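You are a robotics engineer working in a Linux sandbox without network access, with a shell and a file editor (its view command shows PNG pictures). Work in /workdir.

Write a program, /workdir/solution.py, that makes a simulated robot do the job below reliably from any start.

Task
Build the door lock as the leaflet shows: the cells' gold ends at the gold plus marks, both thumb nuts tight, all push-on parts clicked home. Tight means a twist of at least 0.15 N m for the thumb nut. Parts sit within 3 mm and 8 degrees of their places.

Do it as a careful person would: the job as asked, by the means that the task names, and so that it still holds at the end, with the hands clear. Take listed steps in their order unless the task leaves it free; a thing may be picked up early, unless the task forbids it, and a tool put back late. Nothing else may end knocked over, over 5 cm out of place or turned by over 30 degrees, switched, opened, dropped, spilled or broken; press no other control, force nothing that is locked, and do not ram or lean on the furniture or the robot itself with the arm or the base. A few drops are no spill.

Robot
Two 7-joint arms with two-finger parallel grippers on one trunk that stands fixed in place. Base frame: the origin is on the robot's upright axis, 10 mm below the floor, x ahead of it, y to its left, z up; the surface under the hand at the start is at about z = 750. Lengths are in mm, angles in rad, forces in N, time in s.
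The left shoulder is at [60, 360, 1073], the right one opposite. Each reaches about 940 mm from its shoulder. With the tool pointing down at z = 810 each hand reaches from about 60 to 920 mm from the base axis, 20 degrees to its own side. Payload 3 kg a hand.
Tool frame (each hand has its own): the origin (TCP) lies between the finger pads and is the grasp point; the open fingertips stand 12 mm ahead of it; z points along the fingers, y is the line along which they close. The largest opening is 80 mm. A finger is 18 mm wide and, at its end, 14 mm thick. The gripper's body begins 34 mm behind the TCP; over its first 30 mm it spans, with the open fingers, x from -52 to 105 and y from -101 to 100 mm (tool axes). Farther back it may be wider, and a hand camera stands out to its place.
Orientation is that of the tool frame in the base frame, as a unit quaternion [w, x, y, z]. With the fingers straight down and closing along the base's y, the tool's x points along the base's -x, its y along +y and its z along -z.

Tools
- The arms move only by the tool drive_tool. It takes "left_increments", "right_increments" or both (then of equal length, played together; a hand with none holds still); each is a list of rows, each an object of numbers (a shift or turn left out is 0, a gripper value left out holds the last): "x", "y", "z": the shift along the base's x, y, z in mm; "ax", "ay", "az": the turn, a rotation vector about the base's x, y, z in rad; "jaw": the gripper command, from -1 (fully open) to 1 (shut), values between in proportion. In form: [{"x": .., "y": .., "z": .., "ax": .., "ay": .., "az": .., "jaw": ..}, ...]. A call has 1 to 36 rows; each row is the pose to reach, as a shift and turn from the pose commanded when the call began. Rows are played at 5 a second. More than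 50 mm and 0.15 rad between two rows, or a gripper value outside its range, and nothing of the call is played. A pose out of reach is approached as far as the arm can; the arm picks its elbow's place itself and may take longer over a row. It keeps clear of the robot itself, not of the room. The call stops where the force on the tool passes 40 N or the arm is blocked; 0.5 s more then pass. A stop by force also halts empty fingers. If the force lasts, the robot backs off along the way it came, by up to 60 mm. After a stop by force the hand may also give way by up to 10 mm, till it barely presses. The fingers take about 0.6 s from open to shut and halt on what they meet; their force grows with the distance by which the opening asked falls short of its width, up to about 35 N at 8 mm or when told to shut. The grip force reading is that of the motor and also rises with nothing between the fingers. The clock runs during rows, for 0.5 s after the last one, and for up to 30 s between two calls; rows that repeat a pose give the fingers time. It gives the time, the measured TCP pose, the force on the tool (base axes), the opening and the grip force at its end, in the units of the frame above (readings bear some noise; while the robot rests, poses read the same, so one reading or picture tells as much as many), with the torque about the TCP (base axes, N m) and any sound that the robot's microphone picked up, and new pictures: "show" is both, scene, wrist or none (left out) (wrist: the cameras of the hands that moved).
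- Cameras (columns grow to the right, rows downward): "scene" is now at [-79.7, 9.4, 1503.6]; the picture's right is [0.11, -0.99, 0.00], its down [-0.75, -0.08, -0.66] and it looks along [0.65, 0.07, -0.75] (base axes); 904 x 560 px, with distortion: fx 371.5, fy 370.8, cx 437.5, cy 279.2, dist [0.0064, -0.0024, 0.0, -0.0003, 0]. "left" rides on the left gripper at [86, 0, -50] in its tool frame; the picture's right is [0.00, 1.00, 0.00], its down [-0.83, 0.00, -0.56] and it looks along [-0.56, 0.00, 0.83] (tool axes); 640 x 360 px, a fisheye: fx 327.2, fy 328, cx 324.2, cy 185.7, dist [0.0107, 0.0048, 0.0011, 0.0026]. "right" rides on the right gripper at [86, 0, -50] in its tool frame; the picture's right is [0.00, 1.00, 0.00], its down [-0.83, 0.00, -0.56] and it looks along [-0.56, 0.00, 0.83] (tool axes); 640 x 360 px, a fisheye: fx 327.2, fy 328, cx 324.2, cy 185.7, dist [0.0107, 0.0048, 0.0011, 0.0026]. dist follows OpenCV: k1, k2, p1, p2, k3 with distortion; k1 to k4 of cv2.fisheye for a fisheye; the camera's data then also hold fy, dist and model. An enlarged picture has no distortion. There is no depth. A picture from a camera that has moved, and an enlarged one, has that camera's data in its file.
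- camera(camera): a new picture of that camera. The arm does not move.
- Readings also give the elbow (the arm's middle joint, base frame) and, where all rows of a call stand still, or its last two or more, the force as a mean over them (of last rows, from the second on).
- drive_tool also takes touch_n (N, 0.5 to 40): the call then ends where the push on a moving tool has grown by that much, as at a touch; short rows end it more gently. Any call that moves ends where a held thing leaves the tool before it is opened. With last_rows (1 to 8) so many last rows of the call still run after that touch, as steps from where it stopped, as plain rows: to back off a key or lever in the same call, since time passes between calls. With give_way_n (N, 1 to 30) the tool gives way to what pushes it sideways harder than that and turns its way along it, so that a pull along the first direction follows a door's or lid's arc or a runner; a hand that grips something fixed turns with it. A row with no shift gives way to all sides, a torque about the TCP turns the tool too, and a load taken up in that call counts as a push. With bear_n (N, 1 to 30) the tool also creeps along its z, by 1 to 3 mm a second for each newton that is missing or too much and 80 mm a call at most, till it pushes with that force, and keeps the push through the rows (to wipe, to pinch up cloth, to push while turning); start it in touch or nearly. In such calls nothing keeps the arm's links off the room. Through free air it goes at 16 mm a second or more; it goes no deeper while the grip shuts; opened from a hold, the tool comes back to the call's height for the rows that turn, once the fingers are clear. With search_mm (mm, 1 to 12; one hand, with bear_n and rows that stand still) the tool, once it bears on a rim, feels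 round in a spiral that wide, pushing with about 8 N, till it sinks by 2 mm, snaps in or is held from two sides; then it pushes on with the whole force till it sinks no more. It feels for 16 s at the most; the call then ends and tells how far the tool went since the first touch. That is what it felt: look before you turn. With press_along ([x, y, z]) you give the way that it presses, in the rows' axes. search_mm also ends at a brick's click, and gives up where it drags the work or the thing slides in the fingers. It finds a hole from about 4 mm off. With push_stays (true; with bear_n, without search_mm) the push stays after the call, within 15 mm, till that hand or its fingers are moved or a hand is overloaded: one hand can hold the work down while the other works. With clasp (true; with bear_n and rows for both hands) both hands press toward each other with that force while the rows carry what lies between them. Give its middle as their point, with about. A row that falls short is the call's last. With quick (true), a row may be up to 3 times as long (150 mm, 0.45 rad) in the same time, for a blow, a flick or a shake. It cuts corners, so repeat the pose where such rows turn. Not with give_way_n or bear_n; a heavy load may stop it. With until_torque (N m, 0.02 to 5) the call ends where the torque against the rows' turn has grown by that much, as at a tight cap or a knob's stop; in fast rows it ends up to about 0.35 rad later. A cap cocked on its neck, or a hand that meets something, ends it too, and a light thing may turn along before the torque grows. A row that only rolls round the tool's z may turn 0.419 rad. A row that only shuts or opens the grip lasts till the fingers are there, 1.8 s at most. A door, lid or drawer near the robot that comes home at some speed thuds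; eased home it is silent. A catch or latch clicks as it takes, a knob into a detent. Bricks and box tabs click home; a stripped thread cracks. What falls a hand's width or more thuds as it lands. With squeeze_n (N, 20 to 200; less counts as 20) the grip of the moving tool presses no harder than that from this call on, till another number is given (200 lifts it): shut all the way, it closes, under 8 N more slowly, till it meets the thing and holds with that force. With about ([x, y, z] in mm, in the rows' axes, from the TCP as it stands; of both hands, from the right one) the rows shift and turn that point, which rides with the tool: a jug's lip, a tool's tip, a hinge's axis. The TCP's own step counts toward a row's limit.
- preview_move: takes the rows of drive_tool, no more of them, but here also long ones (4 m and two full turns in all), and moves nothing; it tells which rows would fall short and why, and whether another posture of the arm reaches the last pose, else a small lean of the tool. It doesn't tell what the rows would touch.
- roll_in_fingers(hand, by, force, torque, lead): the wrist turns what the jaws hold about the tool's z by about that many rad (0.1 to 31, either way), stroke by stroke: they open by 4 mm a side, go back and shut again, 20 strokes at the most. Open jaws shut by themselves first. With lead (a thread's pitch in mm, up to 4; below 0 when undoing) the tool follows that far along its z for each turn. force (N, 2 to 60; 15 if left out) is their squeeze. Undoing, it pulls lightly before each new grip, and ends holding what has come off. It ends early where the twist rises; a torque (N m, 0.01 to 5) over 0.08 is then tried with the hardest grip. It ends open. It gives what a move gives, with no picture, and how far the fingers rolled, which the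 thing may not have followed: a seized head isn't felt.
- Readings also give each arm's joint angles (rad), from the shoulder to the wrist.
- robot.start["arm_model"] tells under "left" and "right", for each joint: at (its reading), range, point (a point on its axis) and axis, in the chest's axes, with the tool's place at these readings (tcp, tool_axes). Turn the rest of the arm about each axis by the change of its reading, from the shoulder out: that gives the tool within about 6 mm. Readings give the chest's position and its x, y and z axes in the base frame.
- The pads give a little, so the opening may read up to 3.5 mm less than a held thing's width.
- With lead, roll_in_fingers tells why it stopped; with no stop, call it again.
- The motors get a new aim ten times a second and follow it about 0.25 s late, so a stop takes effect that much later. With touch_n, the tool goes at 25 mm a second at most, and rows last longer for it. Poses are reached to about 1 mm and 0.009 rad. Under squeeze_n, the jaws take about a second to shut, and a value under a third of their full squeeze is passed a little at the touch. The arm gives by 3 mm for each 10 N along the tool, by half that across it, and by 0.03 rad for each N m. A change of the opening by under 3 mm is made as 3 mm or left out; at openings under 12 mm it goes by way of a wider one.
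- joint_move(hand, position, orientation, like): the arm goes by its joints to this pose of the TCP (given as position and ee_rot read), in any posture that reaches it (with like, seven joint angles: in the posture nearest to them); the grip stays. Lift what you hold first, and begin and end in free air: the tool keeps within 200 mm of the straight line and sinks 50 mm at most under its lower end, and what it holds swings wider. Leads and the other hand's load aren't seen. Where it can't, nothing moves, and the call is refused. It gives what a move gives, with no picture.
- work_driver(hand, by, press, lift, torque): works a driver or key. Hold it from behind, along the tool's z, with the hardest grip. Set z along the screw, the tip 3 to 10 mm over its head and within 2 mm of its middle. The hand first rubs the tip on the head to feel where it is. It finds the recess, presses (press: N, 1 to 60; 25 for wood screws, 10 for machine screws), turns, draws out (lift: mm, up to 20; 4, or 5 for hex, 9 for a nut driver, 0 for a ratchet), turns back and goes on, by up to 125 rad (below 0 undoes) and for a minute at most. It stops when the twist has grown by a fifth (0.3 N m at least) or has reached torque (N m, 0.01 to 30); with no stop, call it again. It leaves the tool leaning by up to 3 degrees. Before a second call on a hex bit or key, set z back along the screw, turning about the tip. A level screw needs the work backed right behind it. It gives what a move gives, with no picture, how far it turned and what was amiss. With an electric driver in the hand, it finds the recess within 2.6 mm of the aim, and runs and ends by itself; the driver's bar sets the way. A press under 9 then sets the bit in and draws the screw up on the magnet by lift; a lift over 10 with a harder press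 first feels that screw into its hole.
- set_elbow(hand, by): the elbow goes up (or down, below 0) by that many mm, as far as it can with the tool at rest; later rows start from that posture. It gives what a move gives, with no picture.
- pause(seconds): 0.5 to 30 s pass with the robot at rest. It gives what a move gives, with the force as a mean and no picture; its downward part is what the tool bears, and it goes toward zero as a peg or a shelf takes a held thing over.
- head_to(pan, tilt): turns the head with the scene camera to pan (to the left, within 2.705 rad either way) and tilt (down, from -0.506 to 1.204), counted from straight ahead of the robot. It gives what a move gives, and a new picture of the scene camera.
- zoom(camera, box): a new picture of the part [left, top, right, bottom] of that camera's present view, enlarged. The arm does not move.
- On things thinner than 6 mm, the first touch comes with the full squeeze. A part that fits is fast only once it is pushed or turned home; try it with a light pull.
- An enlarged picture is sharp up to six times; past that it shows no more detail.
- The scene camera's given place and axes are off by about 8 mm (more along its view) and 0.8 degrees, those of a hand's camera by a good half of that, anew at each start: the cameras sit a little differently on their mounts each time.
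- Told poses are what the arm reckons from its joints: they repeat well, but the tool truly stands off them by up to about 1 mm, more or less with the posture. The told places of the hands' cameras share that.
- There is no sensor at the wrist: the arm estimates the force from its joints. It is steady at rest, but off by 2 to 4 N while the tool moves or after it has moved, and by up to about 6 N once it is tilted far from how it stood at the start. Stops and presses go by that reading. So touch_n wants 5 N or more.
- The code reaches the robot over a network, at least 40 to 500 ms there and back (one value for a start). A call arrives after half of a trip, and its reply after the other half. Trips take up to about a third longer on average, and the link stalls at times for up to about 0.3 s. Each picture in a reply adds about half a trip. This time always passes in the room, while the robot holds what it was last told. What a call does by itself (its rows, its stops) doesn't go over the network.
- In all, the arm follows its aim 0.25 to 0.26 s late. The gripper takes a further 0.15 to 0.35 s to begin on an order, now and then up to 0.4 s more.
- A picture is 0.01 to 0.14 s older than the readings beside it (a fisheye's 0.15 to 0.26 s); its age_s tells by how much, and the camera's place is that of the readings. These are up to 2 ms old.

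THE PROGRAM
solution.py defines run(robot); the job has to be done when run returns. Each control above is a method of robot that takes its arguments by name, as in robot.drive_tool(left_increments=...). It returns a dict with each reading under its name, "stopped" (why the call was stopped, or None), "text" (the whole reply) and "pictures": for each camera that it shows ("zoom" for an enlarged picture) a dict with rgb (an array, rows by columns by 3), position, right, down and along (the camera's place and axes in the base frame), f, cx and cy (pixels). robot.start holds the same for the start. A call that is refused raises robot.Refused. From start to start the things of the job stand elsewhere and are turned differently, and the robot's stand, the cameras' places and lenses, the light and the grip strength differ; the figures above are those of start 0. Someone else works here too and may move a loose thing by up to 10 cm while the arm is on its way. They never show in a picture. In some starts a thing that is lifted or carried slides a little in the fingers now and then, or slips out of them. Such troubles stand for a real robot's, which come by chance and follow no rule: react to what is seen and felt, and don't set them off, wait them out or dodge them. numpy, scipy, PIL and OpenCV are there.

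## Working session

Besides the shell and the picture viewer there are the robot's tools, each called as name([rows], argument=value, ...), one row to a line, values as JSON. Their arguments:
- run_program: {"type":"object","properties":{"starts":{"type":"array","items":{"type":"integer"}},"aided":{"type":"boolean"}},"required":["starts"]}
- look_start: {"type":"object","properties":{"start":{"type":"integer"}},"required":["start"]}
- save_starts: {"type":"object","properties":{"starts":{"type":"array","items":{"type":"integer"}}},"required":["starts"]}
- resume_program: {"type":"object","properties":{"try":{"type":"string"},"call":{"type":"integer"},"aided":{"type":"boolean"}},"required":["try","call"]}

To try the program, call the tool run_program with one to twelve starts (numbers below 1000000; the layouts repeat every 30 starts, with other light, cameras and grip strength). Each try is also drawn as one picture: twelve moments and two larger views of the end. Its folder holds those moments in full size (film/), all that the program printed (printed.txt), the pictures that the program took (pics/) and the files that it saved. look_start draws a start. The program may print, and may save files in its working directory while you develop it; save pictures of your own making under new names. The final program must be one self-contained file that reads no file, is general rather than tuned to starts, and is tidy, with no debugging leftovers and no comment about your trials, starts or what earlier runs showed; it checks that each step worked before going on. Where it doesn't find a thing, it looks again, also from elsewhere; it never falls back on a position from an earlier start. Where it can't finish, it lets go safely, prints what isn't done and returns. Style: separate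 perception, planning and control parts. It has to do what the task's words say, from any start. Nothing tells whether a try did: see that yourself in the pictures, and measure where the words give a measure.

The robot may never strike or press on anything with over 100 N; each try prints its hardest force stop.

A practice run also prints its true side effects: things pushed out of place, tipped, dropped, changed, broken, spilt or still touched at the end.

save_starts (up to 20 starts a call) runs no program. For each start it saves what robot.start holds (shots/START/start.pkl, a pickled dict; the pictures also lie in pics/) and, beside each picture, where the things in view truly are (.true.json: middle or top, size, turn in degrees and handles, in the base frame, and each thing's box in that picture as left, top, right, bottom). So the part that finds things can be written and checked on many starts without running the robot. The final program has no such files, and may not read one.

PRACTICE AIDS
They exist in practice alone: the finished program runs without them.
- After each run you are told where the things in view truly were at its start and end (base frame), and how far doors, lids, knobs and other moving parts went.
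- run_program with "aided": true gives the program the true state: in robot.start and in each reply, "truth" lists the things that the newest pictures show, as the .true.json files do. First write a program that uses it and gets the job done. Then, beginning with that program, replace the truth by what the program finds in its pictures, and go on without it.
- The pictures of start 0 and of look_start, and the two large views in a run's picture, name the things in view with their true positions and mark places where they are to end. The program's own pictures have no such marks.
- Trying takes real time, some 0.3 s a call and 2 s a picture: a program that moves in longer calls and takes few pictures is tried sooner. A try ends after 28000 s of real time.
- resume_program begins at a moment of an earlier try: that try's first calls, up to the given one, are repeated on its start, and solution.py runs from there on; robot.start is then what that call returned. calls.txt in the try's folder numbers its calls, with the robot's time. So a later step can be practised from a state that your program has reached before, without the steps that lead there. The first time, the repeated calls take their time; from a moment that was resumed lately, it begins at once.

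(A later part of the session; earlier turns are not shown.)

```bash
cd /workdir && cat dev/explib.py dev/m_case.py dev/m_parts.py dev/meas.py dev/e5.py; cat shots/0/pics/*.true.json | head -c 5000; ls shots/0 shots/0/pics
```

```text
import numpy as np, pickle, cv2, time
from scipy.spatial.transform import Rotation as Rot
CAM_T=np.array([86.,0,-50]); 
CAM_R=np.array([[0,1,0],[-0.8275,0,-0.5615],[-0.5615,0,0.8275]]).T
def Rz(a): return Rot.from_rotvec([0,0,a]).as_matrix()
def Ry(a): return Rot.from_rotvec([0,a,0]).as_matrix()
def Rx(a): return Rot.from_rotvec([a,0,0]).as_matrix()
DOWN=np.diag([-1.,1,-1])
def down(yaw=0,pitch=0): return Rz(yaw)@Ry(-pitch)@DOWN
class X:
    def __init__(s,robot): s.robot=robot; s.r=robot.start; s.log=[]
    def pose(s,h):
        q=s.r[h+"_ee_rot"]; return np.array(s.r[h+"_position"],float),Rot.from_quat([q[1],q[2],q[3],q[0]]).as_matrix()
    def drive(s,**k):
        s.r=s.robot.drive_tool(**k)
        if s.r["stopped"]: print("STOP",s.r["stopped"])
        return s.r
    def move(s,h,p,R=None,jaw=None,step=40,hold=1,**k):
        p0,R0=s.pose(h)
        if R is None: R=R0
        d=np.array(p)-p0; w=Rot.from_matrix(R@R0.T).as_rotvec()
        n=max(1,int(np.ceil(max(np.linalg.norm(d)/step,np.linalg.norm(w)/0.14))))
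        rows=[]
        for i in list(range(1,n+1))+[n]*hold:
            t=i/n; row=dict(zip(["x","y","z","ax","ay","az"],map(float,np.r_[d*t,w*t])))
            if jaw is not None: row["jaw"]=jaw
            rows.append(row)
        r=s.drive(**{h+"_increments":rows},**k)
        p1,R1=s.pose(h); e=np.linalg.norm(p1-p); a=Rot.from_matrix(R@R1.T).magnitude()
        if e>2 or a>0.02: print("short",h,np.round(p),round(e,1),round(a,3),r["text"][:300])
        return r
    def look_from(s,h,target,dist,yaw,pitch):
        R=down(yaw,pitch); c=np.array(target)-R@CAM_R[:,2]*dist
        s.move(h,c-R@CAM_T,R)
    def zoom(s,h,box,tag=""):
        r=s.robot.zoom(camera=h,box=[float(b) for b in box]); p=r["pictures"]["zoom"]
        s.log.append(dict(tag=tag,hand=h,pic=p,pose=s.pose(h) if h!="scene" else None,read={k:v for k,v in s.r.items() if k not in("pictures","text")}))
        return p
    def zoom_at(s,h,P,z=6,tag=""):
        p,R=s.pose(h); c=p+R@CAM_T; v=(R@CAM_R).T@(np.array(P)-c)
        th=np.arctan2(np.hypot(v[0],v[1]),v[2]); n=np.hypot(v[0],v[1])+1e-9
        u=324.2+327.2*th*v[0]/n; w=185.7+328*th*v[1]/n
        k=min(320/z,179); u=np.clip(u,k,640-k); w=np.clip(w,k,360-k)
        return s.zoom(h,[u-k,w-k,u+k,w+k],tag)
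    def save(s,name="log.pkl"): pickle.dump(s.log,open(name,"wb"))
exec(open('/workdir/dev/meas.py').read())
P=dict(wall=2.3,H=16,floor=4,n0=23,n1=50,d0=17.5,d1=23,dh=16,pr=2.3,ph=17.3,b0=-93.3,b1=-58.8,by=36.2,c0=-31.3,c1=6.9,cy=36.4,cr=4.4,cs=8,ch=16,
 g0x=-58.8,g0y=-2,g1x=-21.8,g1y=-1.8,g2x=-3.6,g2y=-20.4,gh=17.3,s0x=5.7,s0y=8.3,s1x=-90.9,s1y=-43.3,sr=5,sh=26,tr=2.6,th=40,
 rx=-64.9,ry=-42.7,ro=8.9,ri=6.9,rh=9,mx0=-38.1,mx1=-18.7,ma0=-30,ma1=-27.8,mb0=-54.1,mb1=-51.9,mh=10.5,mc0=-43.7,mc1=-41.5,mcy0=-47.4,mcy1=-34.6,
 zx=42.2,zy=33.8,zo=13.2,zi=11.1,zh=9,lx=80.3,ly=33.9,lxi=13.5,lyi=10.5,lt=2.3,lxl=10,lyl=8.7,lh=10,
 ex0=25.3,ex1=101.3,ea0=4.6,ea1=7,eb0=-51,eb1=-48.7,eh=16,vx=63.8,vp=18.2,vt=2.2,vy0=-39.6,vy1=-4.3,vh=12,
 qx=63.8,qp=18.3,qy=-22,qd=18.2,qw=6.3,qh=5.7,qz=4.2,pl=4.4,pw=1.1,mw=4.4,mt=1.1,kx0=26,kx1=100.7,ky=53.5,kw=1.6,kh=22)
def build(p):
    class O: pass
    o=O(); o.__dict__=p; s=Shape(2.0); F=o.floor; r=0.4
    s.box(o.X0,o.X1,o.Y0,o.Y1,o.Z0,F,1.2,show="foot")
    s.box(o.X0,o.X1,o.Y1-o.wall,o.Y1,F,o.H,r,"top").box(o.X0,o.X1,o.Y0,o.Y0+o.wall,F,o.H,r,"top")
    s.box(o.X0,o.X0+o.wall,-55.3,o.n0,F,o.H,r,"top").box(o.X0,o.X0+o.wall,o.n1,55.3,F,o.H,r,"top").box(o.X1-o.wall,o.X1,-55.3,55.3,F,o.H,r,"top")
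    s.box(o.d0,o.d1,-55.3,55.3,F,o.dh,r,"top")
    for x,y,h in ((o.b0,o.by,o.ph),(o.b1,o.by,o.ph),(o.g0x,o.g0y,o.gh),(o.g1x,o.g1y,o.gh),(o.g2x,o.g2y,o.gh)): s.rod(x,y,o.pr,F,h,1.2)
    for x in (o.c0,o.c1): s.rod(x,o.cy,o.cr,F,o.cs).rod(x,o.cy,o.pr,o.cs,o.ch,1.2)
    for x,y in ((o.s0x,o.s0y),(o.s1x,o.s1y)): s.rod(x,y,o.sr,F,o.sh).rod(x,y,o.tr,o.sh,o.th,1.2)
    s.rod(o.rx,o.ry,o.ro,F,o.rh,0.3,solid=False).circle(o.rx,o.ry,o.rh,o.ri,Z,-1,0.3)
    s.rod(o.zx,o.zy,o.zo,F,o.zh,0.3,solid=False).circle(o.zx,o.zy,o.zh,o.zi,Z,-1,0.3)
    s.box(o.mx0,o.mx1,o.ma0,o.ma1,F,o.mh,r).box(o.mx0,o.mx1,o.mb0,o.mb1,F,o.mh,r).box(o.mc0,o.mc1,o.mcy0,o.mcy1,F,o.mh,r)
    for k in (-1,1):
        a,b=sorted([k*o.lxi,k*(o.lxi+o.lt)]); s.box(o.lx+a,o.lx+b,o.ly-o.lyl,o.ly+o.lyl,F,o.lh,r,"top sides foot")
        a,b=sorted([k*o.lyi,k*(o.lyi+o.lt)]); s.box(o.lx-o.lxl,o.lx+o.lxl,o.ly+a,o.ly+b,F,o.lh,r,"top sides foot")
    s.box(o.ex0,o.ex1,o.ea0,o.ea1,F,o.eh,r).box(o.ex0,o.ex1,o.eb0,o.eb1,F,o.eh,r)
    for k in range(-2,3): s.box(o.vx+k*o.vp-o.vt/2,o.vx+k*o.vp+o.vt/2,o.vy0,o.vy1,F,o.vh,r)
    for k in range(4):
        x=o.qx+(k-1.5)*o.qp; y=o.qy+o.qd*(-1)**k; y2=o.qy-o.qd*(-1)**k
        s.mark(x-o.qw,x+o.qw,y-o.qh,y+o.qh,o.qz).mark(x-o.mw,x+o.mw,y2-o.mt,y2+o.mt,o.qz)
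        for a in (-1,1):
            for b in (-1,1):
                s.line((x+a*o.pw,y+b*o.pw,o.qz),(x+a*o.pl,y+b*o.pw,o.qz)).line((x+a*o.pw,y+b*o.pw,o.qz),(x+a*o.pw,y+b*o.pl,o.qz))
    for x in (o.kx0,o.kx1):
        for y in (-o.ky,o.ky): s.box(x-o.kw,x+o.kw,y-o.kw,y+o.kw,F,o.kh,r)
    return s
if __name__==0 and __name__=='__main__':
    L=pickle.load(open('runs/008_start0/log.pkl','rb')); C=pickle.load(open('dev/cal0.pkl','rb'))
    C['left'][2]+=3.5; C['right'][2]+=3.5
    E=[e for e in L if e['tag'].startswith('case')]
    V=[View(e['pic'],C[e['hand']]) for e in E]
    b=Body(build(P),flat_pose(572.8,104.8,749.4,np.radians(-65.7)),0.938)
    # one pose per camera station
    groups=[];st=[]
    for v in V:
        if not st or norm(st[-1]-v.eye)>2: st.append(v.eye)
        groups.append(len(st)-1)
    B={}
    for g in range(len(st)):
        vs=[v for v,k in zip(V,groups) if k==g]
        sc,c=search_level(vs[0],[b],8)[0]
        B[g],sup=fit_body([(v,()) for v in vs],b,(3,3,3,.004,.004,.01),start=c.pose); print(g,round(sc,2),round(sup,2),offset(b.pose,B[g].pose))
    Q,BB,d=refine(build,P,V,[B[g] for g in groups],groups=groups,gs=(2,2,2,.006,.006,.006),reaches=(1.2,1,.7,.5,.4,.3))
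    show(Q); print(d)
    pickle.dump((Q,[b.pose for b in BB],groups),open('dev/case_fit.pkl','wb'))
    save([overlay(V[i],BB[i]) for i in (5,7,17,19)],2)
exec(open('/workdir/dev/meas.py').read())
class O:
    def __init__(s,p): s.__dict__=p
def bolt(p):
    o=O(p); s=Shape(1.0)
    s.box(o.x0,o.x1,-o.w,o.w,0,o.h,0.4,"top sides foot").box(o.lx-o.ll,o.lx+o.ll,-o.lw,o.lw,o.h,o.lh,0.5)
    s.line((o.gx,-o.w,o.h),(o.gx,o.w,o.h))
    for k in (-1,1): s.circle(k*o.hx,0,o.h,o.hr,Z,-1,0.2)
    return s
def board(p):
    o=O(p); s=Shape(1.0)
    s.box(-o.l,o.l,-o.w,o.w,0,o.h,0.3,"top foot").box(o.cx-o.cl,o.cx+o.cl,-o.cw,o.cw,o.h,o.ch,0.6,"top sides foot").box(o.kx0,o.kx1,o.ky0,o.ky1,o.h,o.kh,0.4,"top sides foot")
    for k in (-1,1):
        s.circle(k*o.hx,0,o.h,o.hr,Z,-1,0.2)
        for i in range(4): s.mark(o.px+i*o.pp-o.pl,o.px+i*o.pp+o.pl,k*o.py-o.pw,k*o.py+o.pw,o.h)
    return s
def gear(n):
    def f(p):
        o=O(p); s=Shape(0.8); s.gear(n,o.root,o.tip,o.rw,o.tw,o.h).rod(0,0,o.hub,o.h,o.H,0.8)
        if 'hole' in p: s.circle(0,0,o.H,o.hole,Z,-1)
        else: s.rod(0,0,o.r2,o.H,o.H2,0.3).rod(0,0,o.r3,o.H2,o.H3,1.2)
        return s
    return f
def motor(p):
    o=O(p); s=Shape(1.0)
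    s.box(o.c0,o.c1,-o.cw,o.cw,o.cz,o.ch,1.2,"top sides foot").box(o.c1-1,o.x1,-o.w,o.w,0,o.h,3.2,"top sides foot")
    for a,b in ((o.w0,o.w1),(o.w1,o.w0)): s.line((a,0,o.wz),(b,0,o.wz),0*Z,0*Z,o.wr)
    return s
def rodm(r,extra=None):
    def f(p):
        o=O(p); s=Shape(0.8); s.rod(0,0,o.r,p.get('z0',0),o.h,r,"top sides foot")
        if 'hole' in p: s.circle(0,0,o.h,o.hole)
        return s
    return f
def knurl(p):
    o=O(p); s=Shape(0.8); s.rod(0,0,o.r,o.z0,o.z1,0,"sides foot").circle(0,0,o.h,o.t)
    if 'hole' in p: s.circle(0,0,o.h,o.hole)
    return s
def relay(p):
    o=O(p); return Shape(0.8).box(-o.l,o.l,-o.w,o.w,0,o.h,1.0,"top sides foot")
def cover(p):
    o=O(p); s=Shape(1.5); s.box(o.x0,o.x1,-o.w,o.w,0,o.h,0.4,"top sides foot").box(o.hx-o.hl,o.hx+o.hl,o.hy-o.hw,o.hy+o.hw,o.h,o.hh,1.3,"top sides foot")
    if 'bl' in p:
        s.mark(o.hx-o.bl,o.hx+o.bl,o.hy-o.bw,o.hy+o.bw,o.hh)
        for k in 'abcd': s.circle(p[k+'x'],p[k+'y'],o.h,p[k+'r'])
    return s
def cell(p):
    o=O(p); s=Shape(1.0); s.rod(0,0,o.r,-o.l,o.l,0.8,"top sides foot").circle(0,0,-o.l,o.mr,-Z); 
    a=2*np.pi*s._fractions(44); out=np.cos(a)*X+np.sin(a)*Y; s._add(out*o.r+Z*o.g,np.cross(Z,out),out,out,0)
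    return s
LY=pose((0,0,0),turn(Y*np.pi/2))
PARTS=dict(
 bolt=(bolt,dict(x0=-39.7,x1=30.3,w=11,h=11,lx=0,ll=7.5,lw=5.5,lh=19,gx=-32,hx=17.06,hr=3.2),(707,404),None),
 board=(board,dict(l=25,w=14,h=1.8,cx=0,cl=7.5,cw=6,ch=12,kx0=-22.5,kx1=-4.5,ky0=-13,ky1=-9,kh=5.5,hx=19.06,hr=3.2,px=5,pp=5,pl=1.2,py=11,pw=1.8),(526,430),None),
 black=(gear(32),dict(root=18.8,tip=21.2,rw=2.6,tw=1.2,h=6,hub=6.2,H=19,r2=5,H2=26,r3=3.8,H3=37.5),(807,176),32),
 white=(gear(22),dict(root=12.8,tip=15.5,rw=3,tw=1.3,h=6,hub=6.7,H=19,hole=3),(685,266),22),
 yellow=(gear(16),dict(root=8.6,tip=11.3,rw=2.7,tw=1.2,h=6,hub=6,H=19,hole=3),(790,269),16),
 motor=(motor,dict(c0=-12,c1=-9,cw=10,cz=0,ch=15.5,x1=12,w=10,h=15.5,w0=14,w1=28,wz=7.8,wr=3.8),(514,277),None),
 sensor=(rodm(1.5),dict(r=6,z0=-8.7,h=8.7),(747,346),2),
 button=(rodm(1.2),dict(r=10.3,z0=3,h=13),(701.5,-97.3),0),
 buzzer=(rodm(1.2),dict(r=10,h=16,hole=6.6),(758.5,-364.5),0),
 knob=(knurl,dict(r=16.8,z0=0.8,z1=15,h=16.2,t=15.7),(541,-398),0),
 nut=(knurl,dict(r=11.1,z0=2.3,z1=10.8,h=11.6,t=10.4,hole=3),(524,-30),0),
 relay=(relay,dict(l=12,w=9,h=18),(577,-133),2),
 cover=(cover,dict(x0=-62.5,x1=62.5,w=57.5,h=14,hx=5,hy=-31,hl=18.5,hw=7,hh=25,bl=15,bw=4,ax=-47.6,ay=-42.9,ar=3.4,bx=48.7,by=8.3,br=3.4,cx=-15.6,cy=-1.75,cr=6,dx=30,dy=36,dr=4.5),(788,0),None),
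 batcover=(cover,dict(x0=-42,x1=42,w=57.5,h=14,hx=0,hy=0,hl=18,hw=6.5,hh=24),(800,-160),2),
 cells=(cell,dict(r=7,l=24.5,mr=5,g=10),(677,-214),None),
)
if __name__=='__main__':
    L=pickle.load(open('runs/006_start0/log.pkl','rb'))+pickle.load(open('runs/007_start0/log.pkl','rb')); C=pickle.load(open('dev/cal1.pkl','rb'))
    import os
    R=pickle.load(open('dev/parts_fit.pkl','rb')) if os.path.exists('dev/parts_fit.pkl') else {}
    ims=[]
    for name in sys.argv[1:]:
        build,P,xy,sym=PARTS[name]; V=[View(e['pic'],C[e['hand']]) for e in L if e['tag']==name]
        sh=build(P); up={'sensor':6,'cells':11}.get(name,0)*.938; base=LY if up else np.eye(4)
        per=2*np.pi/(sym or 1); yaws=[0] if sym==0 else np.arange(0,per,min(0.05,per/8))
        if name=='cells': yaws=np.arange(-.2,.2,.03)
        def one(v,z):
            return search_level(v,[Body(sh,flat_pose(*xy,z+up,a)@base,.938) for a in yaws],25 if "cover" in name else 8 if sym in (None,2) else 2.5)[0]
        sc,b=one(V[0],749.4)
        b,_=fit_body([(V[0],())],b,(2,2,2,.003,.003,.05) if not up else (1,2,2,.05,.003,.003),(2,1.5,1,.7,.5))
        b,sup=fit_body([(v,()) for v in V],b,(2,2,2,.003,.003,.05) if not up else (1,2,2,.05,.003,.003),(2,1.5,1,.7,.5))
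        b.pose[2,3]=749.4+up
        gs=(.5,.5,.25,.002,.002,.006) if not up else (.25,.5,.5,.006,.002,.002)
        B0=[search_level(v,[b],2.0,grain=0.3)[0][1] for v in V]
        Q,BB,d=refine(build,P,V,B0,reaches=(1.2,1,.8,.6,.5,.4,.3,.3,.2,.2),gs=gs,pspread=2.5); print(np.array([offset(b.pose,c.pose)[:3] for c in BB]).ravel())
        print(name,round(sc,2),round(sup,2),BB[0].pose[:3,3],np.degrees(yaw_of(BB[0].pose)),'dz',d[:,2 if not up else 0]); show(Q); R[name]=(Q,[b.pose for b in BB])
        for i in (0,3):
            im=overlay(V[i],BB[i],reach=0.2); px=V[i].edges_of(BB[i])[2]; c=(px.min(0)+px.max(0))/2; h=(px.max(0)-px.min(0)).max()*0.56
            im=cv2.getRectSubPix(im,(int(2*h),)*2,tuple(map(float,c))); ims.append(im)
    pickle.dump(R,open('dev/parts_fit.pkl','wb'))
    save(ims,4,size=400)
"""offline measuring: frees the numbers of a spec"""
import sys,pickle,copy
exec(open('/workdir/src/a_head.py').read()+open('/workdir/src/b_shape.py').read()+open('/workdir/src/d_view.py').read())
np.set_printoptions(precision=3,suppress=True,linewidth=170)
def overlay(view,body,blockers=(),reach=0.3,up=1):
    im=cv2.resize(view.rgb,None,fx=up,fy=up,interpolation=cv2.INTER_CUBIC).copy()
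    m=match_edges(view,body,reach,blockers); px=view.project(body.to_world(m.own)); ms=m.misses(body)
    for p,w,e,s in zip(px,m.weights,ms,m.pixel_size):
        c=(0,255,0) if w>0.1 and abs(e)<max(0.3,1.2*s) else (255,0,255)
        cv2.circle(im,tuple(np.round(((p+0.5)*up-0.5)*16).astype(int)),14,c,-1,cv2.LINE_AA,4)
    return im
def save(ims,cols,out='/tmp/a.png',size=None):
    if size: ims=[cv2.resize(i,(size,int(size*i.shape[0]/i.shape[1])),interpolation=cv2.INTER_AREA) for i in ims]
    h=max(i.shape[0] for i in ims); w=max(i.shape[1] for i in ims)
    W=np.zeros((h*((len(ims)+cols-1)//cols),w*cols,3),np.uint8)
    for k,i in enumerate(ims): W[h*(k//cols):h*(k//cols)+i.shape[0],w*(k%cols):w*(k%cols)+i.shape[1]]=i
    cv2.imwrite(out,W[...,::-1])
def refine(build,P,views,bodies,free=None,reaches=(1,0.7,0.5,0.4,0.3,0.3),pspread=1.5,groups=None,gs=(0.6,0.6,0.4,.002,.002,.004),blockers=None):
    """P: dict of params; bodies: one per view; groups: views sharing one pose change"""
    keys=free or list(P); groups=groups or list(range(len(views))); G=max(groups)+1
    blockers=blockers or [()]*len(views)
    x=np.zeros(len(keys)+6*G); spreads=np.r_[[pspread]*len(keys),np.tile(gs,G)]
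    cache={}
    def shape(x):
        k=x[:len(keys)].tobytes()
        if k not in cache:
            if len(cache)>3: cache.pop(list(cache)[1])
            Q=dict(P); Q.update({a:P[a]+d for a,d in zip(keys,x)}); cache[k]=build(Q)
        return cache[k]
    def bods(x): return [Body(shape(x),nudged(b.pose,x[len(keys)+6*g:][:6]),b.scale) for b,g in zip(bodies,groups)]
    for reach in reaches:
        cache.clear()
        M=[match_edges(v,b,reach,k) for v,b,k in zip(views,bods(x),blockers)]
        n0=len(shape(x).edges); base=None
        def f(x):
            nonlocal base
            B=bods(x)
            if len(B[0].shape.edges)!=n0: return base
            out=[]
            for m,b in zip(M,B):
                m2=copy.copy(m); m2.own=b.shape.outline(b.to_own(m.view.eye))[0][m.rows]; out.append(m2.misses(b))
            out=np.concatenate(out)
            if base is None: base=out
            else: out=np.where(np.abs(out-base)>0.05,base,out)
            return out
        x=robust_step(f,np.concatenate([m.weights for m in M]),reach,x,spreads)
    Q=dict(P); Q.update({a:P[a]+d for a,d in zip(keys,x)})
    return Q,bods(x),x[len(keys):].reshape(-1,6)
def show(Q): print(', '.join(f'{k}={v:.2f}' for k,v in Q.items()))
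def brief(x,h,tag):
    r=x.r; print(tag,r["clock"],r[h+"_position"],r[h+"_ft_force"],r[h+"_moment"],r[h+"_width"],r[h+"_grasp_force"],r["stopped"],[l for l in r["text"].split("\n") if not l.startswith(("left","right","chest","head","clock"))])
def jaw(w): return 1-w/40
def run(robot):
    x=X(robot); T=749.4
    # side view pose of the left hand
    def pick(h,P,yaw,w,tag):
        x.move(h,[P[0],P[1],P[2]+60],down(yaw),jaw=jaw(w),hold=2); x.move(h,P,down(yaw),step=20,hold=2); brief(x,h,tag+" down")
        x.move(h,P,jaw=1,hold=0); brief(x,h,tag+" shut")
        x.move(h,[P[0],P[1],P[2]+80],down(yaw),step=20,hold=3); brief(x,h,tag+" up")
    def put(h,P,yaw,w,tag):
        x.move(h,[P[0],P[1],P[2]+80],down(yaw)); x.move(h,[P[0],P[1],P[2]+8],down(yaw),step=20)
        x.drive(**{h+"_increments":[{"z":-1.*i} for i in range(1,16)]},touch_n=6); brief(x,h,tag+" touch")
        x.drive(**{h+"_increments":[{"jaw":jaw(w)}]}); brief(x,h,tag+" open")
        x.move(h,[P[0],P[1],P[2]+80],down(yaw),step=20)
    S=np.array([560,-20,1060.])
    x.look_from("left",S+[0,0,-10],300,-1.57,1.35); brief(x,"left","watch")
    x.move("right",S,down(-1.57)); x.zoom_at("left",S+[0,0,60],1.9); x.move("right",S,down(0)); x.zoom_at("left",S+[0,0,60],1.9)
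    for tag,P,yaw,w in (("button",[701.2,-96.7,T+15],0,40),("knob",[540,-398.8,T+16],0,50),("nut",[524.1,-30.8,T+15],0,40),("batcover",[808.7,-152.6,T+27],np.radians(86.6-180)+1.57,36),):
        pick("right",P,yaw,w,tag)
        x.move("right",S,Rx(0.5)@down(0)); x.zoom_at("left",S+[0,0,-12],12 if tag!="batcover" else 3.6)
        put("right",P,yaw,w,tag)
    x.move("right",[464,-437,1092],down())
    # case by its middle post
    a=np.radians(-65.66); P=np.array([572.9,104.8,T+27])+0.938*np.array([6*np.cos(a)-8*np.sin(a),6*np.sin(a)+8*np.cos(a),0])
    x.move("left",[P[0],P[1],900],down(0))
    pick("left",P+[0,0,3],a+1.57,24,"case")
    robot.camera(camera="left"); robot.camera(camera="scene")
    put("left",[430,60,P[2]+3],a+1.57-0.8,24,"case")
    x.move("left",[560,100,T+25],down(0),jaw=1,hold=3); brief(x,"left","above")
    x.drive(left_increments=[{"z":-1.*i} for i in range(1,21)],touch_n=6); brief(x,"left","table")
    x.drive(left_increments=[{"z":0}]*3); brief(x,"left","rest")
    x.drive(left_increments=[{"z":0}]*8,bear_n=15); brief(x,"left","bear")
    x.drive(left_increments=[{"z":0}]*3); brief(x,"left","rest")
    x.drive(left_increments=[{"z":10}]*3); brief(x,"left","up10")
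    x.move("left",[560,100,T+125])
    x.save()
{"time_s": 0.0, "things": [{"name": "door lock case", "centre": [573.0, 105.0, 768.0], "size": [197.0, 108.0, 38.0], "yaw": -66.0, "tilt": 0, "foot_top_z": [749.0, 787.0], "box": [92, 56, 277, 216]}, {"name": "steel deadbolt", "centre": [707.0, 404.0, 759.0], "size": [66.0, 22.0, 18.0], "yaw": 76.0, "tilt": 0, "foot_top_z": [749.0, 768.0], "box": [402, 223, 455, 250]}, {"name": "black spindle gear", "centre": [807.0, 176.0, 767.0], "size": [40.0, 40.0, 35.0], "yaw": 141.0, "tilt": 0, "foot_top_z": [749.0, 784.0], "box": [248, 274, 278, 304]}, {"name": "white drive gear", "centre": [685.0, 266.0, 758.0], "size": [27.0, 27.0, 18.0], "yaw": -77.0, "tilt": 0, "foot_top_z": [749.0, 767.0], "box": [311, 213, 336, 237]}, {"name": "yellow worm gear", "centre": [790.0, 269.0, 758.0], "size": [20.0, 20.0, 18.0], "yaw": -149.0, "tilt": 0, "foot_top_z": [749.0, 767.0], "box": [318, 273, 334, 289]}, {"name": "green circuit board", "centre": [526.0, 430.0, 755.0], "size": [47.0, 26.0, 12.0], "yaw": 6.0, "tilt": 0, "foot_top_z": [750.0, 761.0], "box": [463, 78, 496, 126]}, {"name": "gear cover", "centre": [788.0, 0.0, 761.0], "size": [117.0, 108.0, 24.0], "yaw": -114.0, "tilt": 0, "foot_top_z": [749.0, 773.0], "box": [116, 235, 195, 300]}, {"name": "penlight cell", "centre": [678.0, -182.0, 760.0], "size": [13.0, 47.0, 13.0], "yaw": -92.0, "tilt": 11, "foot_top_z": [752.0, 768.0], "box": [30, 201, 49, 229]}, {"name": "penlight cell", "centre": [677.0, -214.0, 760.0], "size": [13.0, 47.0, 13.0], "yaw": -92.0, "tilt": 11, "foot_top_z": [752.0, 768.0], "box": [19, 200, 37, 227]}, {"name": "penlight cell", "centre": [676.0, -246.0, 760.0], "size": [13.0, 47.0, 13.0], "yaw": -92.0, "tilt": 11, "foot_top_z": [752.0, 768.0], "box": [8, 199, 26,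 226]}, {"name": "penlight cell", "centre": [675.0, -278.0, 760.0], "size": [13.0, 47.0, 13.0], "yaw": -92.0, "tilt": 11, "foot_top_z": [752.0, 768.0], "box": [-2, 198, 15, 225]}, {"name": "small motor", "centre": [514.0, 277.0, 757.0], "size": [38.0, 19.0, 15.0], "yaw": -116.0, "tilt": 0, "foot_top_z": [749.0, 764.0], "box": [314, 76, 357, 105]}, {"name": "red heat sensor", "centre": [747.0, 346.0, 755.0], "size": [11.0, 11.0, 16.0], "yaw": -23.0, "tilt": 90, "foot_top_z": [749.0, 761.0], "box": [377, 253, 388, 266]}, {"name": "thumb nut", "centre": [524.0, -30.0, 755.0], "size": [21.0, 21.0, 11.0], "yaw": 90.0, "tilt": 0, "foot_top_z": [750.0, 761.0], "box": [62, 104, 80, 125]}, {"name": "thumb nut", "centre": [404.0, -231.0, 755.0], "size": [21.0, 21.0, 11.0], "yaw": -156.0, "tilt": 0, "foot_top_z": [750.0, 761.0], "box": [-46, 40, -33, 61]}, {"name": "bronze knob", "centre": [541.0, -398.0, 757.0], "size": [32.0, 32.0, 15.0], "yaw": -139.0, "tilt": 0, "foot_top_z": [750.0, 765.0], "box": [-58, 135, -48, 157]}]}{"time_s": 0.0, "things": [{"name": "door lock case", "centre": [573.0, 105.0, 768.0], "size": [197.0, 108.0, 38.0], "yaw": -66.0, "tilt": 0, "foot_top_z": [749.0, 787.0], "box": [415, 24, 577, 173]}, {"name": "steel deadbolt", "centre": [707.0, 404.0, 759.0], "size": [66.0, 22.0, 18.0], "yaw": 76.0, "tilt": 0, "foot_top_z": [749.0, 768.0], "box": [599, 182, 626, 203]}, {"name": "black spindle gear", "centre": [807.0, 176.0, 767.0], "size": [40.0, 40.0, 35.0], "yaw": 141.0, "tilt": 0, "foot_top_z": [749.0, 784.0], "box": [486, 230, 510, 257]}, {"name": "white drive gear", "centre": [685.0, 266.0, 758.0], "size": [27.0, 27.0, 18.0], "yaw": -77.0, "tilt": 0, "foot_top_z": [749.0, 767.0], "box": [557, 172, 574, 189]}, {"name": "yellow worm gear", "centre": [790.0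, 269.0, 758.0], "size": [20.0, 20.0, 18.0], "yaw": -149.0, "tilt": 0, "foot_top_z": [749.0, 767.0], "box": [538, 225, 552, 239]}, {"name": "green circuit board", "centre": [526.0, 430.0, 755.0], "size": [47.0, 26.0, 12.0], "yaw": 6.0, "tilt": 0, "foot_top_z": [750.0, 761.0], "box": [645, 81, 669, 117]}, {"name": "gear cover", "centre": [788.0, 0.0, 761.0], "size": [117.0, 108.0, 24.0], "yaw": -114.0, "tilt": 0, "foot_top_z": [749.0, 773.0], "box": [353, 198, 454, 276]}, {"name": "penlight cell", "centre": [678.0, -182.0, 760.0], "size": [13.0, 47.0, 13.0], "yaw": -92.0, "tilt": 11, "foot_top_z": [752.0, 768.0], "box": [268, 161, 281, 196]}, {"name": "penlight cell", "centre": [677.0, -214.0, 760.0], "size": [13.0, 47.0, 13.0], "yaw": -92.0, "tilt": 11, "foot_top_z": [752.0, 768.0], "box": [243, 160, 257, 196]}, {"name": "penlight cell", "centre": [676.0, -246.0, 760.0], "size": [13.0, 47.0, 13.0], "yaw": -92.0, "tilt": 11, "foot_top_z": [752.0, 768.0], "box": [220, 160, 233, 194]}, {"name": "penlight cell", "centre": [675.0, -278.0, 760.0], "size": [13.0, 47.0, 13.0], "yaw": -92.0, "tilt": 11, "foot_top_z": [752.0, 768.0], "box": [196, 160, 212, 194]}, {"name": "small motor", "centre": [514.0, 277.0, 757.0], "size": [38.0, 19.0, 15.0], "yaw": -116.0, "tilt": 0, "foot_top_z": [749.0, 764.0], "box": [598, 71, 619, 96]}, {"name": "red heat sensor", "centre": [747.0, 346.0, 755.0], "size": [11.0, 11.0, 16.0], "yaw": -23.0, "tilshots/0:
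pics
start.pkl

shots/0/pics:
000_left.json
000_left.png
000_left.true.json
000_right.json
000_right.png
000_right.true.json
000_scene.json
000_scene.png
000_scene.true.json
```

View /workdir/start0/pics/000_scene.png

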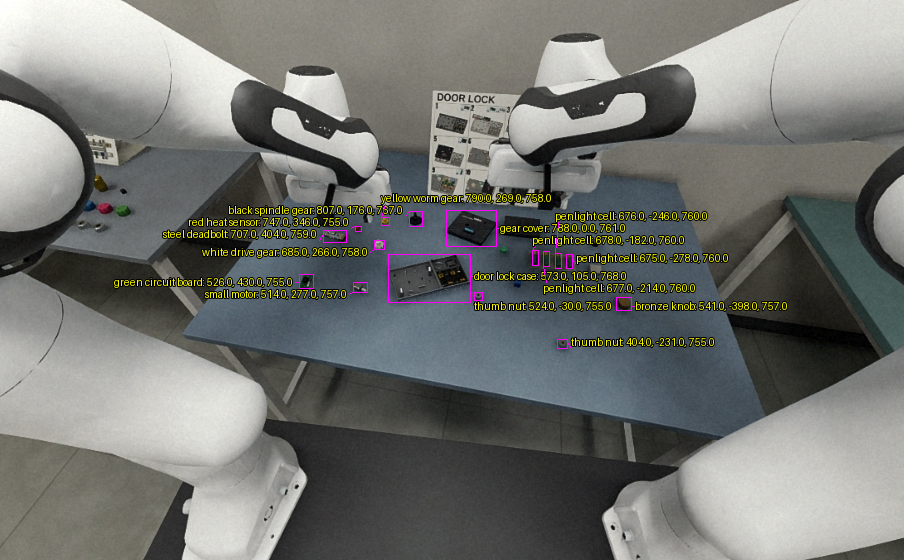

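```bash
cd /workdir && export OMP_NUM_THREADS=1 && python -c "
import pickle,json,glob,numpy as np
Q=pickle.load(open('dev/case_fit2.pkl','rb'))[0]
print(', '.join(f'{k}={v:.2f}' for k,v in Q.items()))
R=pickle.load(open('dev/parts_fit.pkl','rb'))
for n,(Q,_) in R.items(): print(n,', '.join(f'{k}={v:.2f}' for k,v in Q.items()))
for s in range(30):
    T={}
    for f in glob.glob(f'shots/{s}/pics/*.true.json'):
        for t in json.load(open(f))['things']: T[(t['name'],tuple(t['centre']))]=t
    d=[(min(np.hypot(c[0]-60,c[1]-360),np.hypot(c[0]-60,c[1]+360)),n) for n,c in T]
    print(s,len(T),[(int(a),n.split()[-1]) for a,n in sorted(d)[::-1] if a>770])
"; ls runs/003_start0/pics runs/004_start0/pics; python -c "
import pickle;s=pickle.load(open('/workdir/shots/0/start.pkl','rb'));print(s.keys());print(s['arm_model'])"
```

```text
wall=2.45, H=14.83, floor=5.78, n0=23.20, n1=49.09, d0=17.78, d1=23.69, dh=15.00, pr=2.50, ph=17.77, b0=-92.14, b1=-58.01, by=36.34, c0=-30.95, c1=7.18, cy=36.32, cr=4.22, cs=8.93, ch=16.01, g0x=-58.07, g0y=-1.74, g1x=-21.45, g1y=-1.75, g2x=-3.43, g2y=-20.31, gh=17.80, s0x=6.19, s0y=8.32, s1x=-90.11, s1y=-42.90, sr=4.91, sh=26.16, tr=2.49, th=39.53, rx=-64.20, ry=-42.10, ro=8.50, ri=6.48, rh=9.94, mx0=-37.86, mx1=-17.92, ma0=-29.50, ma1=-27.62, mb0=-53.68, mb1=-51.65, mh=11.63, mc0=-43.17, mc1=-41.03, mcy0=-47.09, mcy1=-33.71, zx=42.07, zy=32.94, zo=12.80, zi=10.70, zh=10.08, lx=80.46, ly=33.39, lxi=13.10, lyi=10.08, lt=2.90, lxl=9.80, lyl=8.86, lh=10.94, ex0=25.92, ex1=101.97, ea0=4.35, ea1=7.23, eb0=-50.87, eb1=-48.71, eh=16.34, vx=63.16, vp=18.00, vt=2.46, vy0=-39.74, vy1=-3.82, vh=12.19, qx=63.38, qp=18.06, qy=-21.87, qd=18.06, qw=6.29, qh=5.62, qz=5.53, pl=4.40, pw=1.03, mw=4.44, mt=1.15, kx0=26.56, kx1=99.98, ky=53.46, kw=1.62, kh=20.78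, X0=-105.08, X1=105.09, Y0=-57.35, Y1=57.51, Z0=1.55
bolt x0=-39.94, x1=30.01, w=11.52, h=10.37, lx=0.14, ll=7.55, lw=5.10, lh=18.94, gx=-32.36, hx=16.92, hr=3.03
board l=24.91, w=14.00, h=1.96, cx=-0.02, cl=7.50, cw=6.99, ch=12.46, kx0=-21.95, kx1=-4.06, ky0=-13.12, ky1=-8.42, kh=6.15, hx=18.92, hr=3.16, px=4.23, pp=5.02, pl=1.07, py=10.50, pw=1.81
black root=19.39, tip=22.22, rw=3.45, tw=1.44, h=5.92, hub=6.71, H=19.40, r2=5.48, H2=25.97, r3=3.92, H3=36.65
white root=12.88, tip=15.78, rw=3.15, tw=1.56, h=5.89, hub=6.70, H=18.92, hole=2.91
yellow root=8.69, tip=11.56, rw=2.90, tw=1.59, h=5.93, hub=6.20, H=18.97, hole=2.92
motor c0=-12.59, c1=-8.96, cw=9.90, cz=0.30, ch=15.32, x1=12.01, w=9.47, h=16.20, w0=14.00, w1=28.00, wz=7.83, wr=3.83
sensor r=6.00, z0=-8.70, h=8.75
relay l=12.24, w=9.21, h=17.41
button r=10.47, z0=3.28, h=12.55
buzzer r=9.89, h=15.91, hole=6.46
knob r=16.88, z0=0.96, z1=15.00, h=16.05, t=15.70
nut r=10.90, z0=3.40, z1=10.80, h=11.60, t=10.32, hole=2.95
cover x0=-62.46, x1=62.81, w=57.60, h=14.70, hx=6.04, hy=-31.19, hl=17.96, hw=6.43, hh=24.99, bl=14.14, bw=3.79, ax=-47.40, ay=-42.99, ar=3.06, bx=48.67, by=8.05, br=3.07, cx=-15.28, cy=-1.98, cr=6.17, dx=30.76, dy=36.01, dr=4.49
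batcover x0=-41.51, x1=42.15, w=57.35, h=14.56, hx=-0.25, hy=-0.19, hl=17.96, hw=6.55, hh=23.94
cells r=7.08, l=24.45, mr=4.81, g=9.58
0 16 [(812, 'cover')]
1 16 [(813, 'cover'), (803, 'gear'), (779, 'sensor')]
2 16 [(857, 'gear'), (773, 'gear')]
3 16 [(877, 'knob'), (841, 'gear')]
4 16 [(815, 'gear'), (801, 'cover')]
5 16 [(799, 'motor'), (779, 'case'), (771, 'gear')]
6 16 [(816, 'nut')]
7 16 [(773, 'gear')]
8 16 [(845, 'gear'), (808, 'gear'), (804, 'sensor')]
9 16 [(840, 'deadbolt'), (797, 'gear'), (786, 'knob'), (786, 'gear')]
10 16 [(874, 'cover'), (837, 'case')]
11 16 []
12 16 [(844, 'gear'), (808, 'gear')]
13 16 [(818, 'gear')]
14 16 [(880, 'cover'), (866, 'gear'), (855, 'board')]
15 16 [(811, 'deadbolt')]
16 16 [(785, 'gear'), (782, 'gear')]
17 16 [(824, 'deadbolt'), (818, 'gear'), (790, 'cover')]
18 16 [(823, 'cover')]
19 16 [(818, 'gear')]
20 16 [(838, 'cover')]
21 16 [(822, 'case')]
22 16 []
23 16 [(801, 'deadbolt'), (782, 'sensor')]
24 16 [(836, 'cover'), (833, 'knob')]
25 16 [(820, 'gear'), (800, 'cover'), (770, 'board')]
26 16 [(799, 'gear'), (799, 'cover')]
27 16 [(816, 'gear')]
28 16 [(824, 'motor')]
29 16 [(782, 'board')]
runs/003_start0/pics:
000_left.json
000_left.png
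000_right.json
000_right.png
000_scene.json
000_scene.png
001_left.json
001_left.png
001_right.json
001_right.png
001_scene.json
001_scene.png
002_zoom.json
002_zoom.png
003_zoom.json
003_zoom.png
004_zoom.json
004_zoom.png
005_zoom.json
005_zoom.png
006_zoom.json
006_zoom.png
007_zoom.json
007_zoom.png
008_zoom.json
008_zoom.png
009_zoom.json
009_zoom.png
010_zoom.json
010_zoom.png

runs/004_start0/pics:
000_left.json
000_left.png
000_right.json
000_right.png
000_scene.json
000_scene.png
003_right.json
003_right.png
004_zoom.json
004_zoom.png
005_zoom.json
005_zoom.png
006_zoom.json
006_zoom.png
007_zoom.json
007_zoom.png
008_zoom.json
008_zoom.png
010_zoom.json
010_zoom.png
011_zoom.json
011_zoom.png
012_zoom.json
012_zoom.png
013_zoom.json
013_zoom.png
014_zoom.json
014_zoom.png
015_zoom.json
015_zoom.png
016_zoom.json
016_zoom.png
dict_keys(['stopped', 'text', 'clock', 'left_position', 'left_ee_rot', 'left_ft_force', 'left_moment', 'left_width', 'left_grasp_force', 'left_joint angles', 'left_elbow', 'right_position', 'right_ee_rot', 'right_ft_force', 'right_moment', 'right_width', 'right_grasp_force', 'right_joint angles', 'right_elbow', 'chest position', 'chest axes', 'head pan, tilt', 'pictures', 'arm_model'])
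{'left': {'at': [0.10018, -0.1782, 0.09791, 2.45568, 0.02251, 0.86481, 0.18186], 'range': [[-2.86234, 2.86234], [-1.72788, 1.72788], [-2.86234, 2.86234], [0.10472, 3.03687], [-2.86234, 2.86234], [-0.57596, 3.12414], [-3.64774, 2.07694]], 'point': [[60.0, 360.0, 0.0], [60.0, 360.0, 0.0], [4.3, 365.6, 311.0], [83.8, 349.5, 325.6], [423.3, 285.2, 138.7], [423.3, 285.2, 138.7], [509.7, 269.3, 31.6]], 'axis': [[0.0, 0.0, -1.0], [0.1, 0.995, 0.0], [0.1764, -0.0177, -0.9842], [0.1953, 0.9806, 0.0173], [-0.7476, 0.1374, 0.6498], [0.181, 0.9835, 0.0003], [0.0013, -0.0005, 1.0]], 'slides': [False, False, False, False, False, False, False], 'tcp': [509.6, 269.4, -68.4], 'tool_axes': [[-1.0, 0.0002, 0.0013], [0.0002, 1.0, 0.0005], [-0.0013, 0.0005, -1.0]]}, 'right': {'at': [0.39532, -0.00105, 0.06789, 2.11848, -0.00035, 1.02451, 0.46391], 'range': [[-2.86234, 2.86234], [-1.72788, 1.72788], [-2.86234, 2.86234], [0.10472, 3.03687], [-2.86234, 2.86234], [-0.57596, 3.12414], [-3.64774, 2.07694]], 'point': [[60.0, -360.0, 0.0], [60.0, -360.0, 0.0], [59.7, -360.1, 316.0], [133.5, -323.3, 316.1], [465.3, -157.5, 187.0], [465.3, -157.5, 187.0], [544.1, -118.3, 79.9]], 'axis': [[0.0, 0.0, 1.0], [-0.385, 0.9229, 0.0], [-0.001, -0.0004, 1.0], [-0.4468, 0.8946, -0.0001], [0.7643, 0.3817, -0.5198], [-0.447, 0.8946, -0.0003], [-0.0001, -0.0004, -1.0]], 'slides': [False, False, False, False, False, False, False], 'tcp': [544.0, -118.3, -20.1], 'tool_axes': [[-1.0, 0.0006, 0.0001], [0.0006, 1.0, -0.0004], [-0.0001, -0.0004, -1.0]]}}
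```

```bash
cd /workdir && python dev/mont.py /tmp/a.png 4 400 runs/004_start0/pics/0{04,05,06,07,08,10,11,12,13,14,15,16}_zoom.png; cat dev/mont.py
```

```text
import sys
from PIL import Image, ImageDraw
def mont(files,cols,size=None,out='/tmp/m.png'):
    ims=[Image.open(f).convert('RGB') for f in files]
    if size: ims=[im.resize((size,int(im.height*size/im.width)),Image.LANCZOS) for im in ims]
    w=max(i.width for i in ims);h=max(i.height for i in ims)
    W=Image.new('RGB',(w*cols,h*((len(ims)+cols-1)//cols)))
    for i,im in enumerate(ims):
        ImageDraw.Draw(im).text((3,3),files[i].split('/')[-1],fill=(255,255,0))
        W.paste(im,(w*(i%cols),h*(i//cols)))
    W.save(out)
if __name__=='__main__':
    mont(sys.argv[4:],int(sys.argv[2]),int(sys.argv[3]),sys.argv[1])
```

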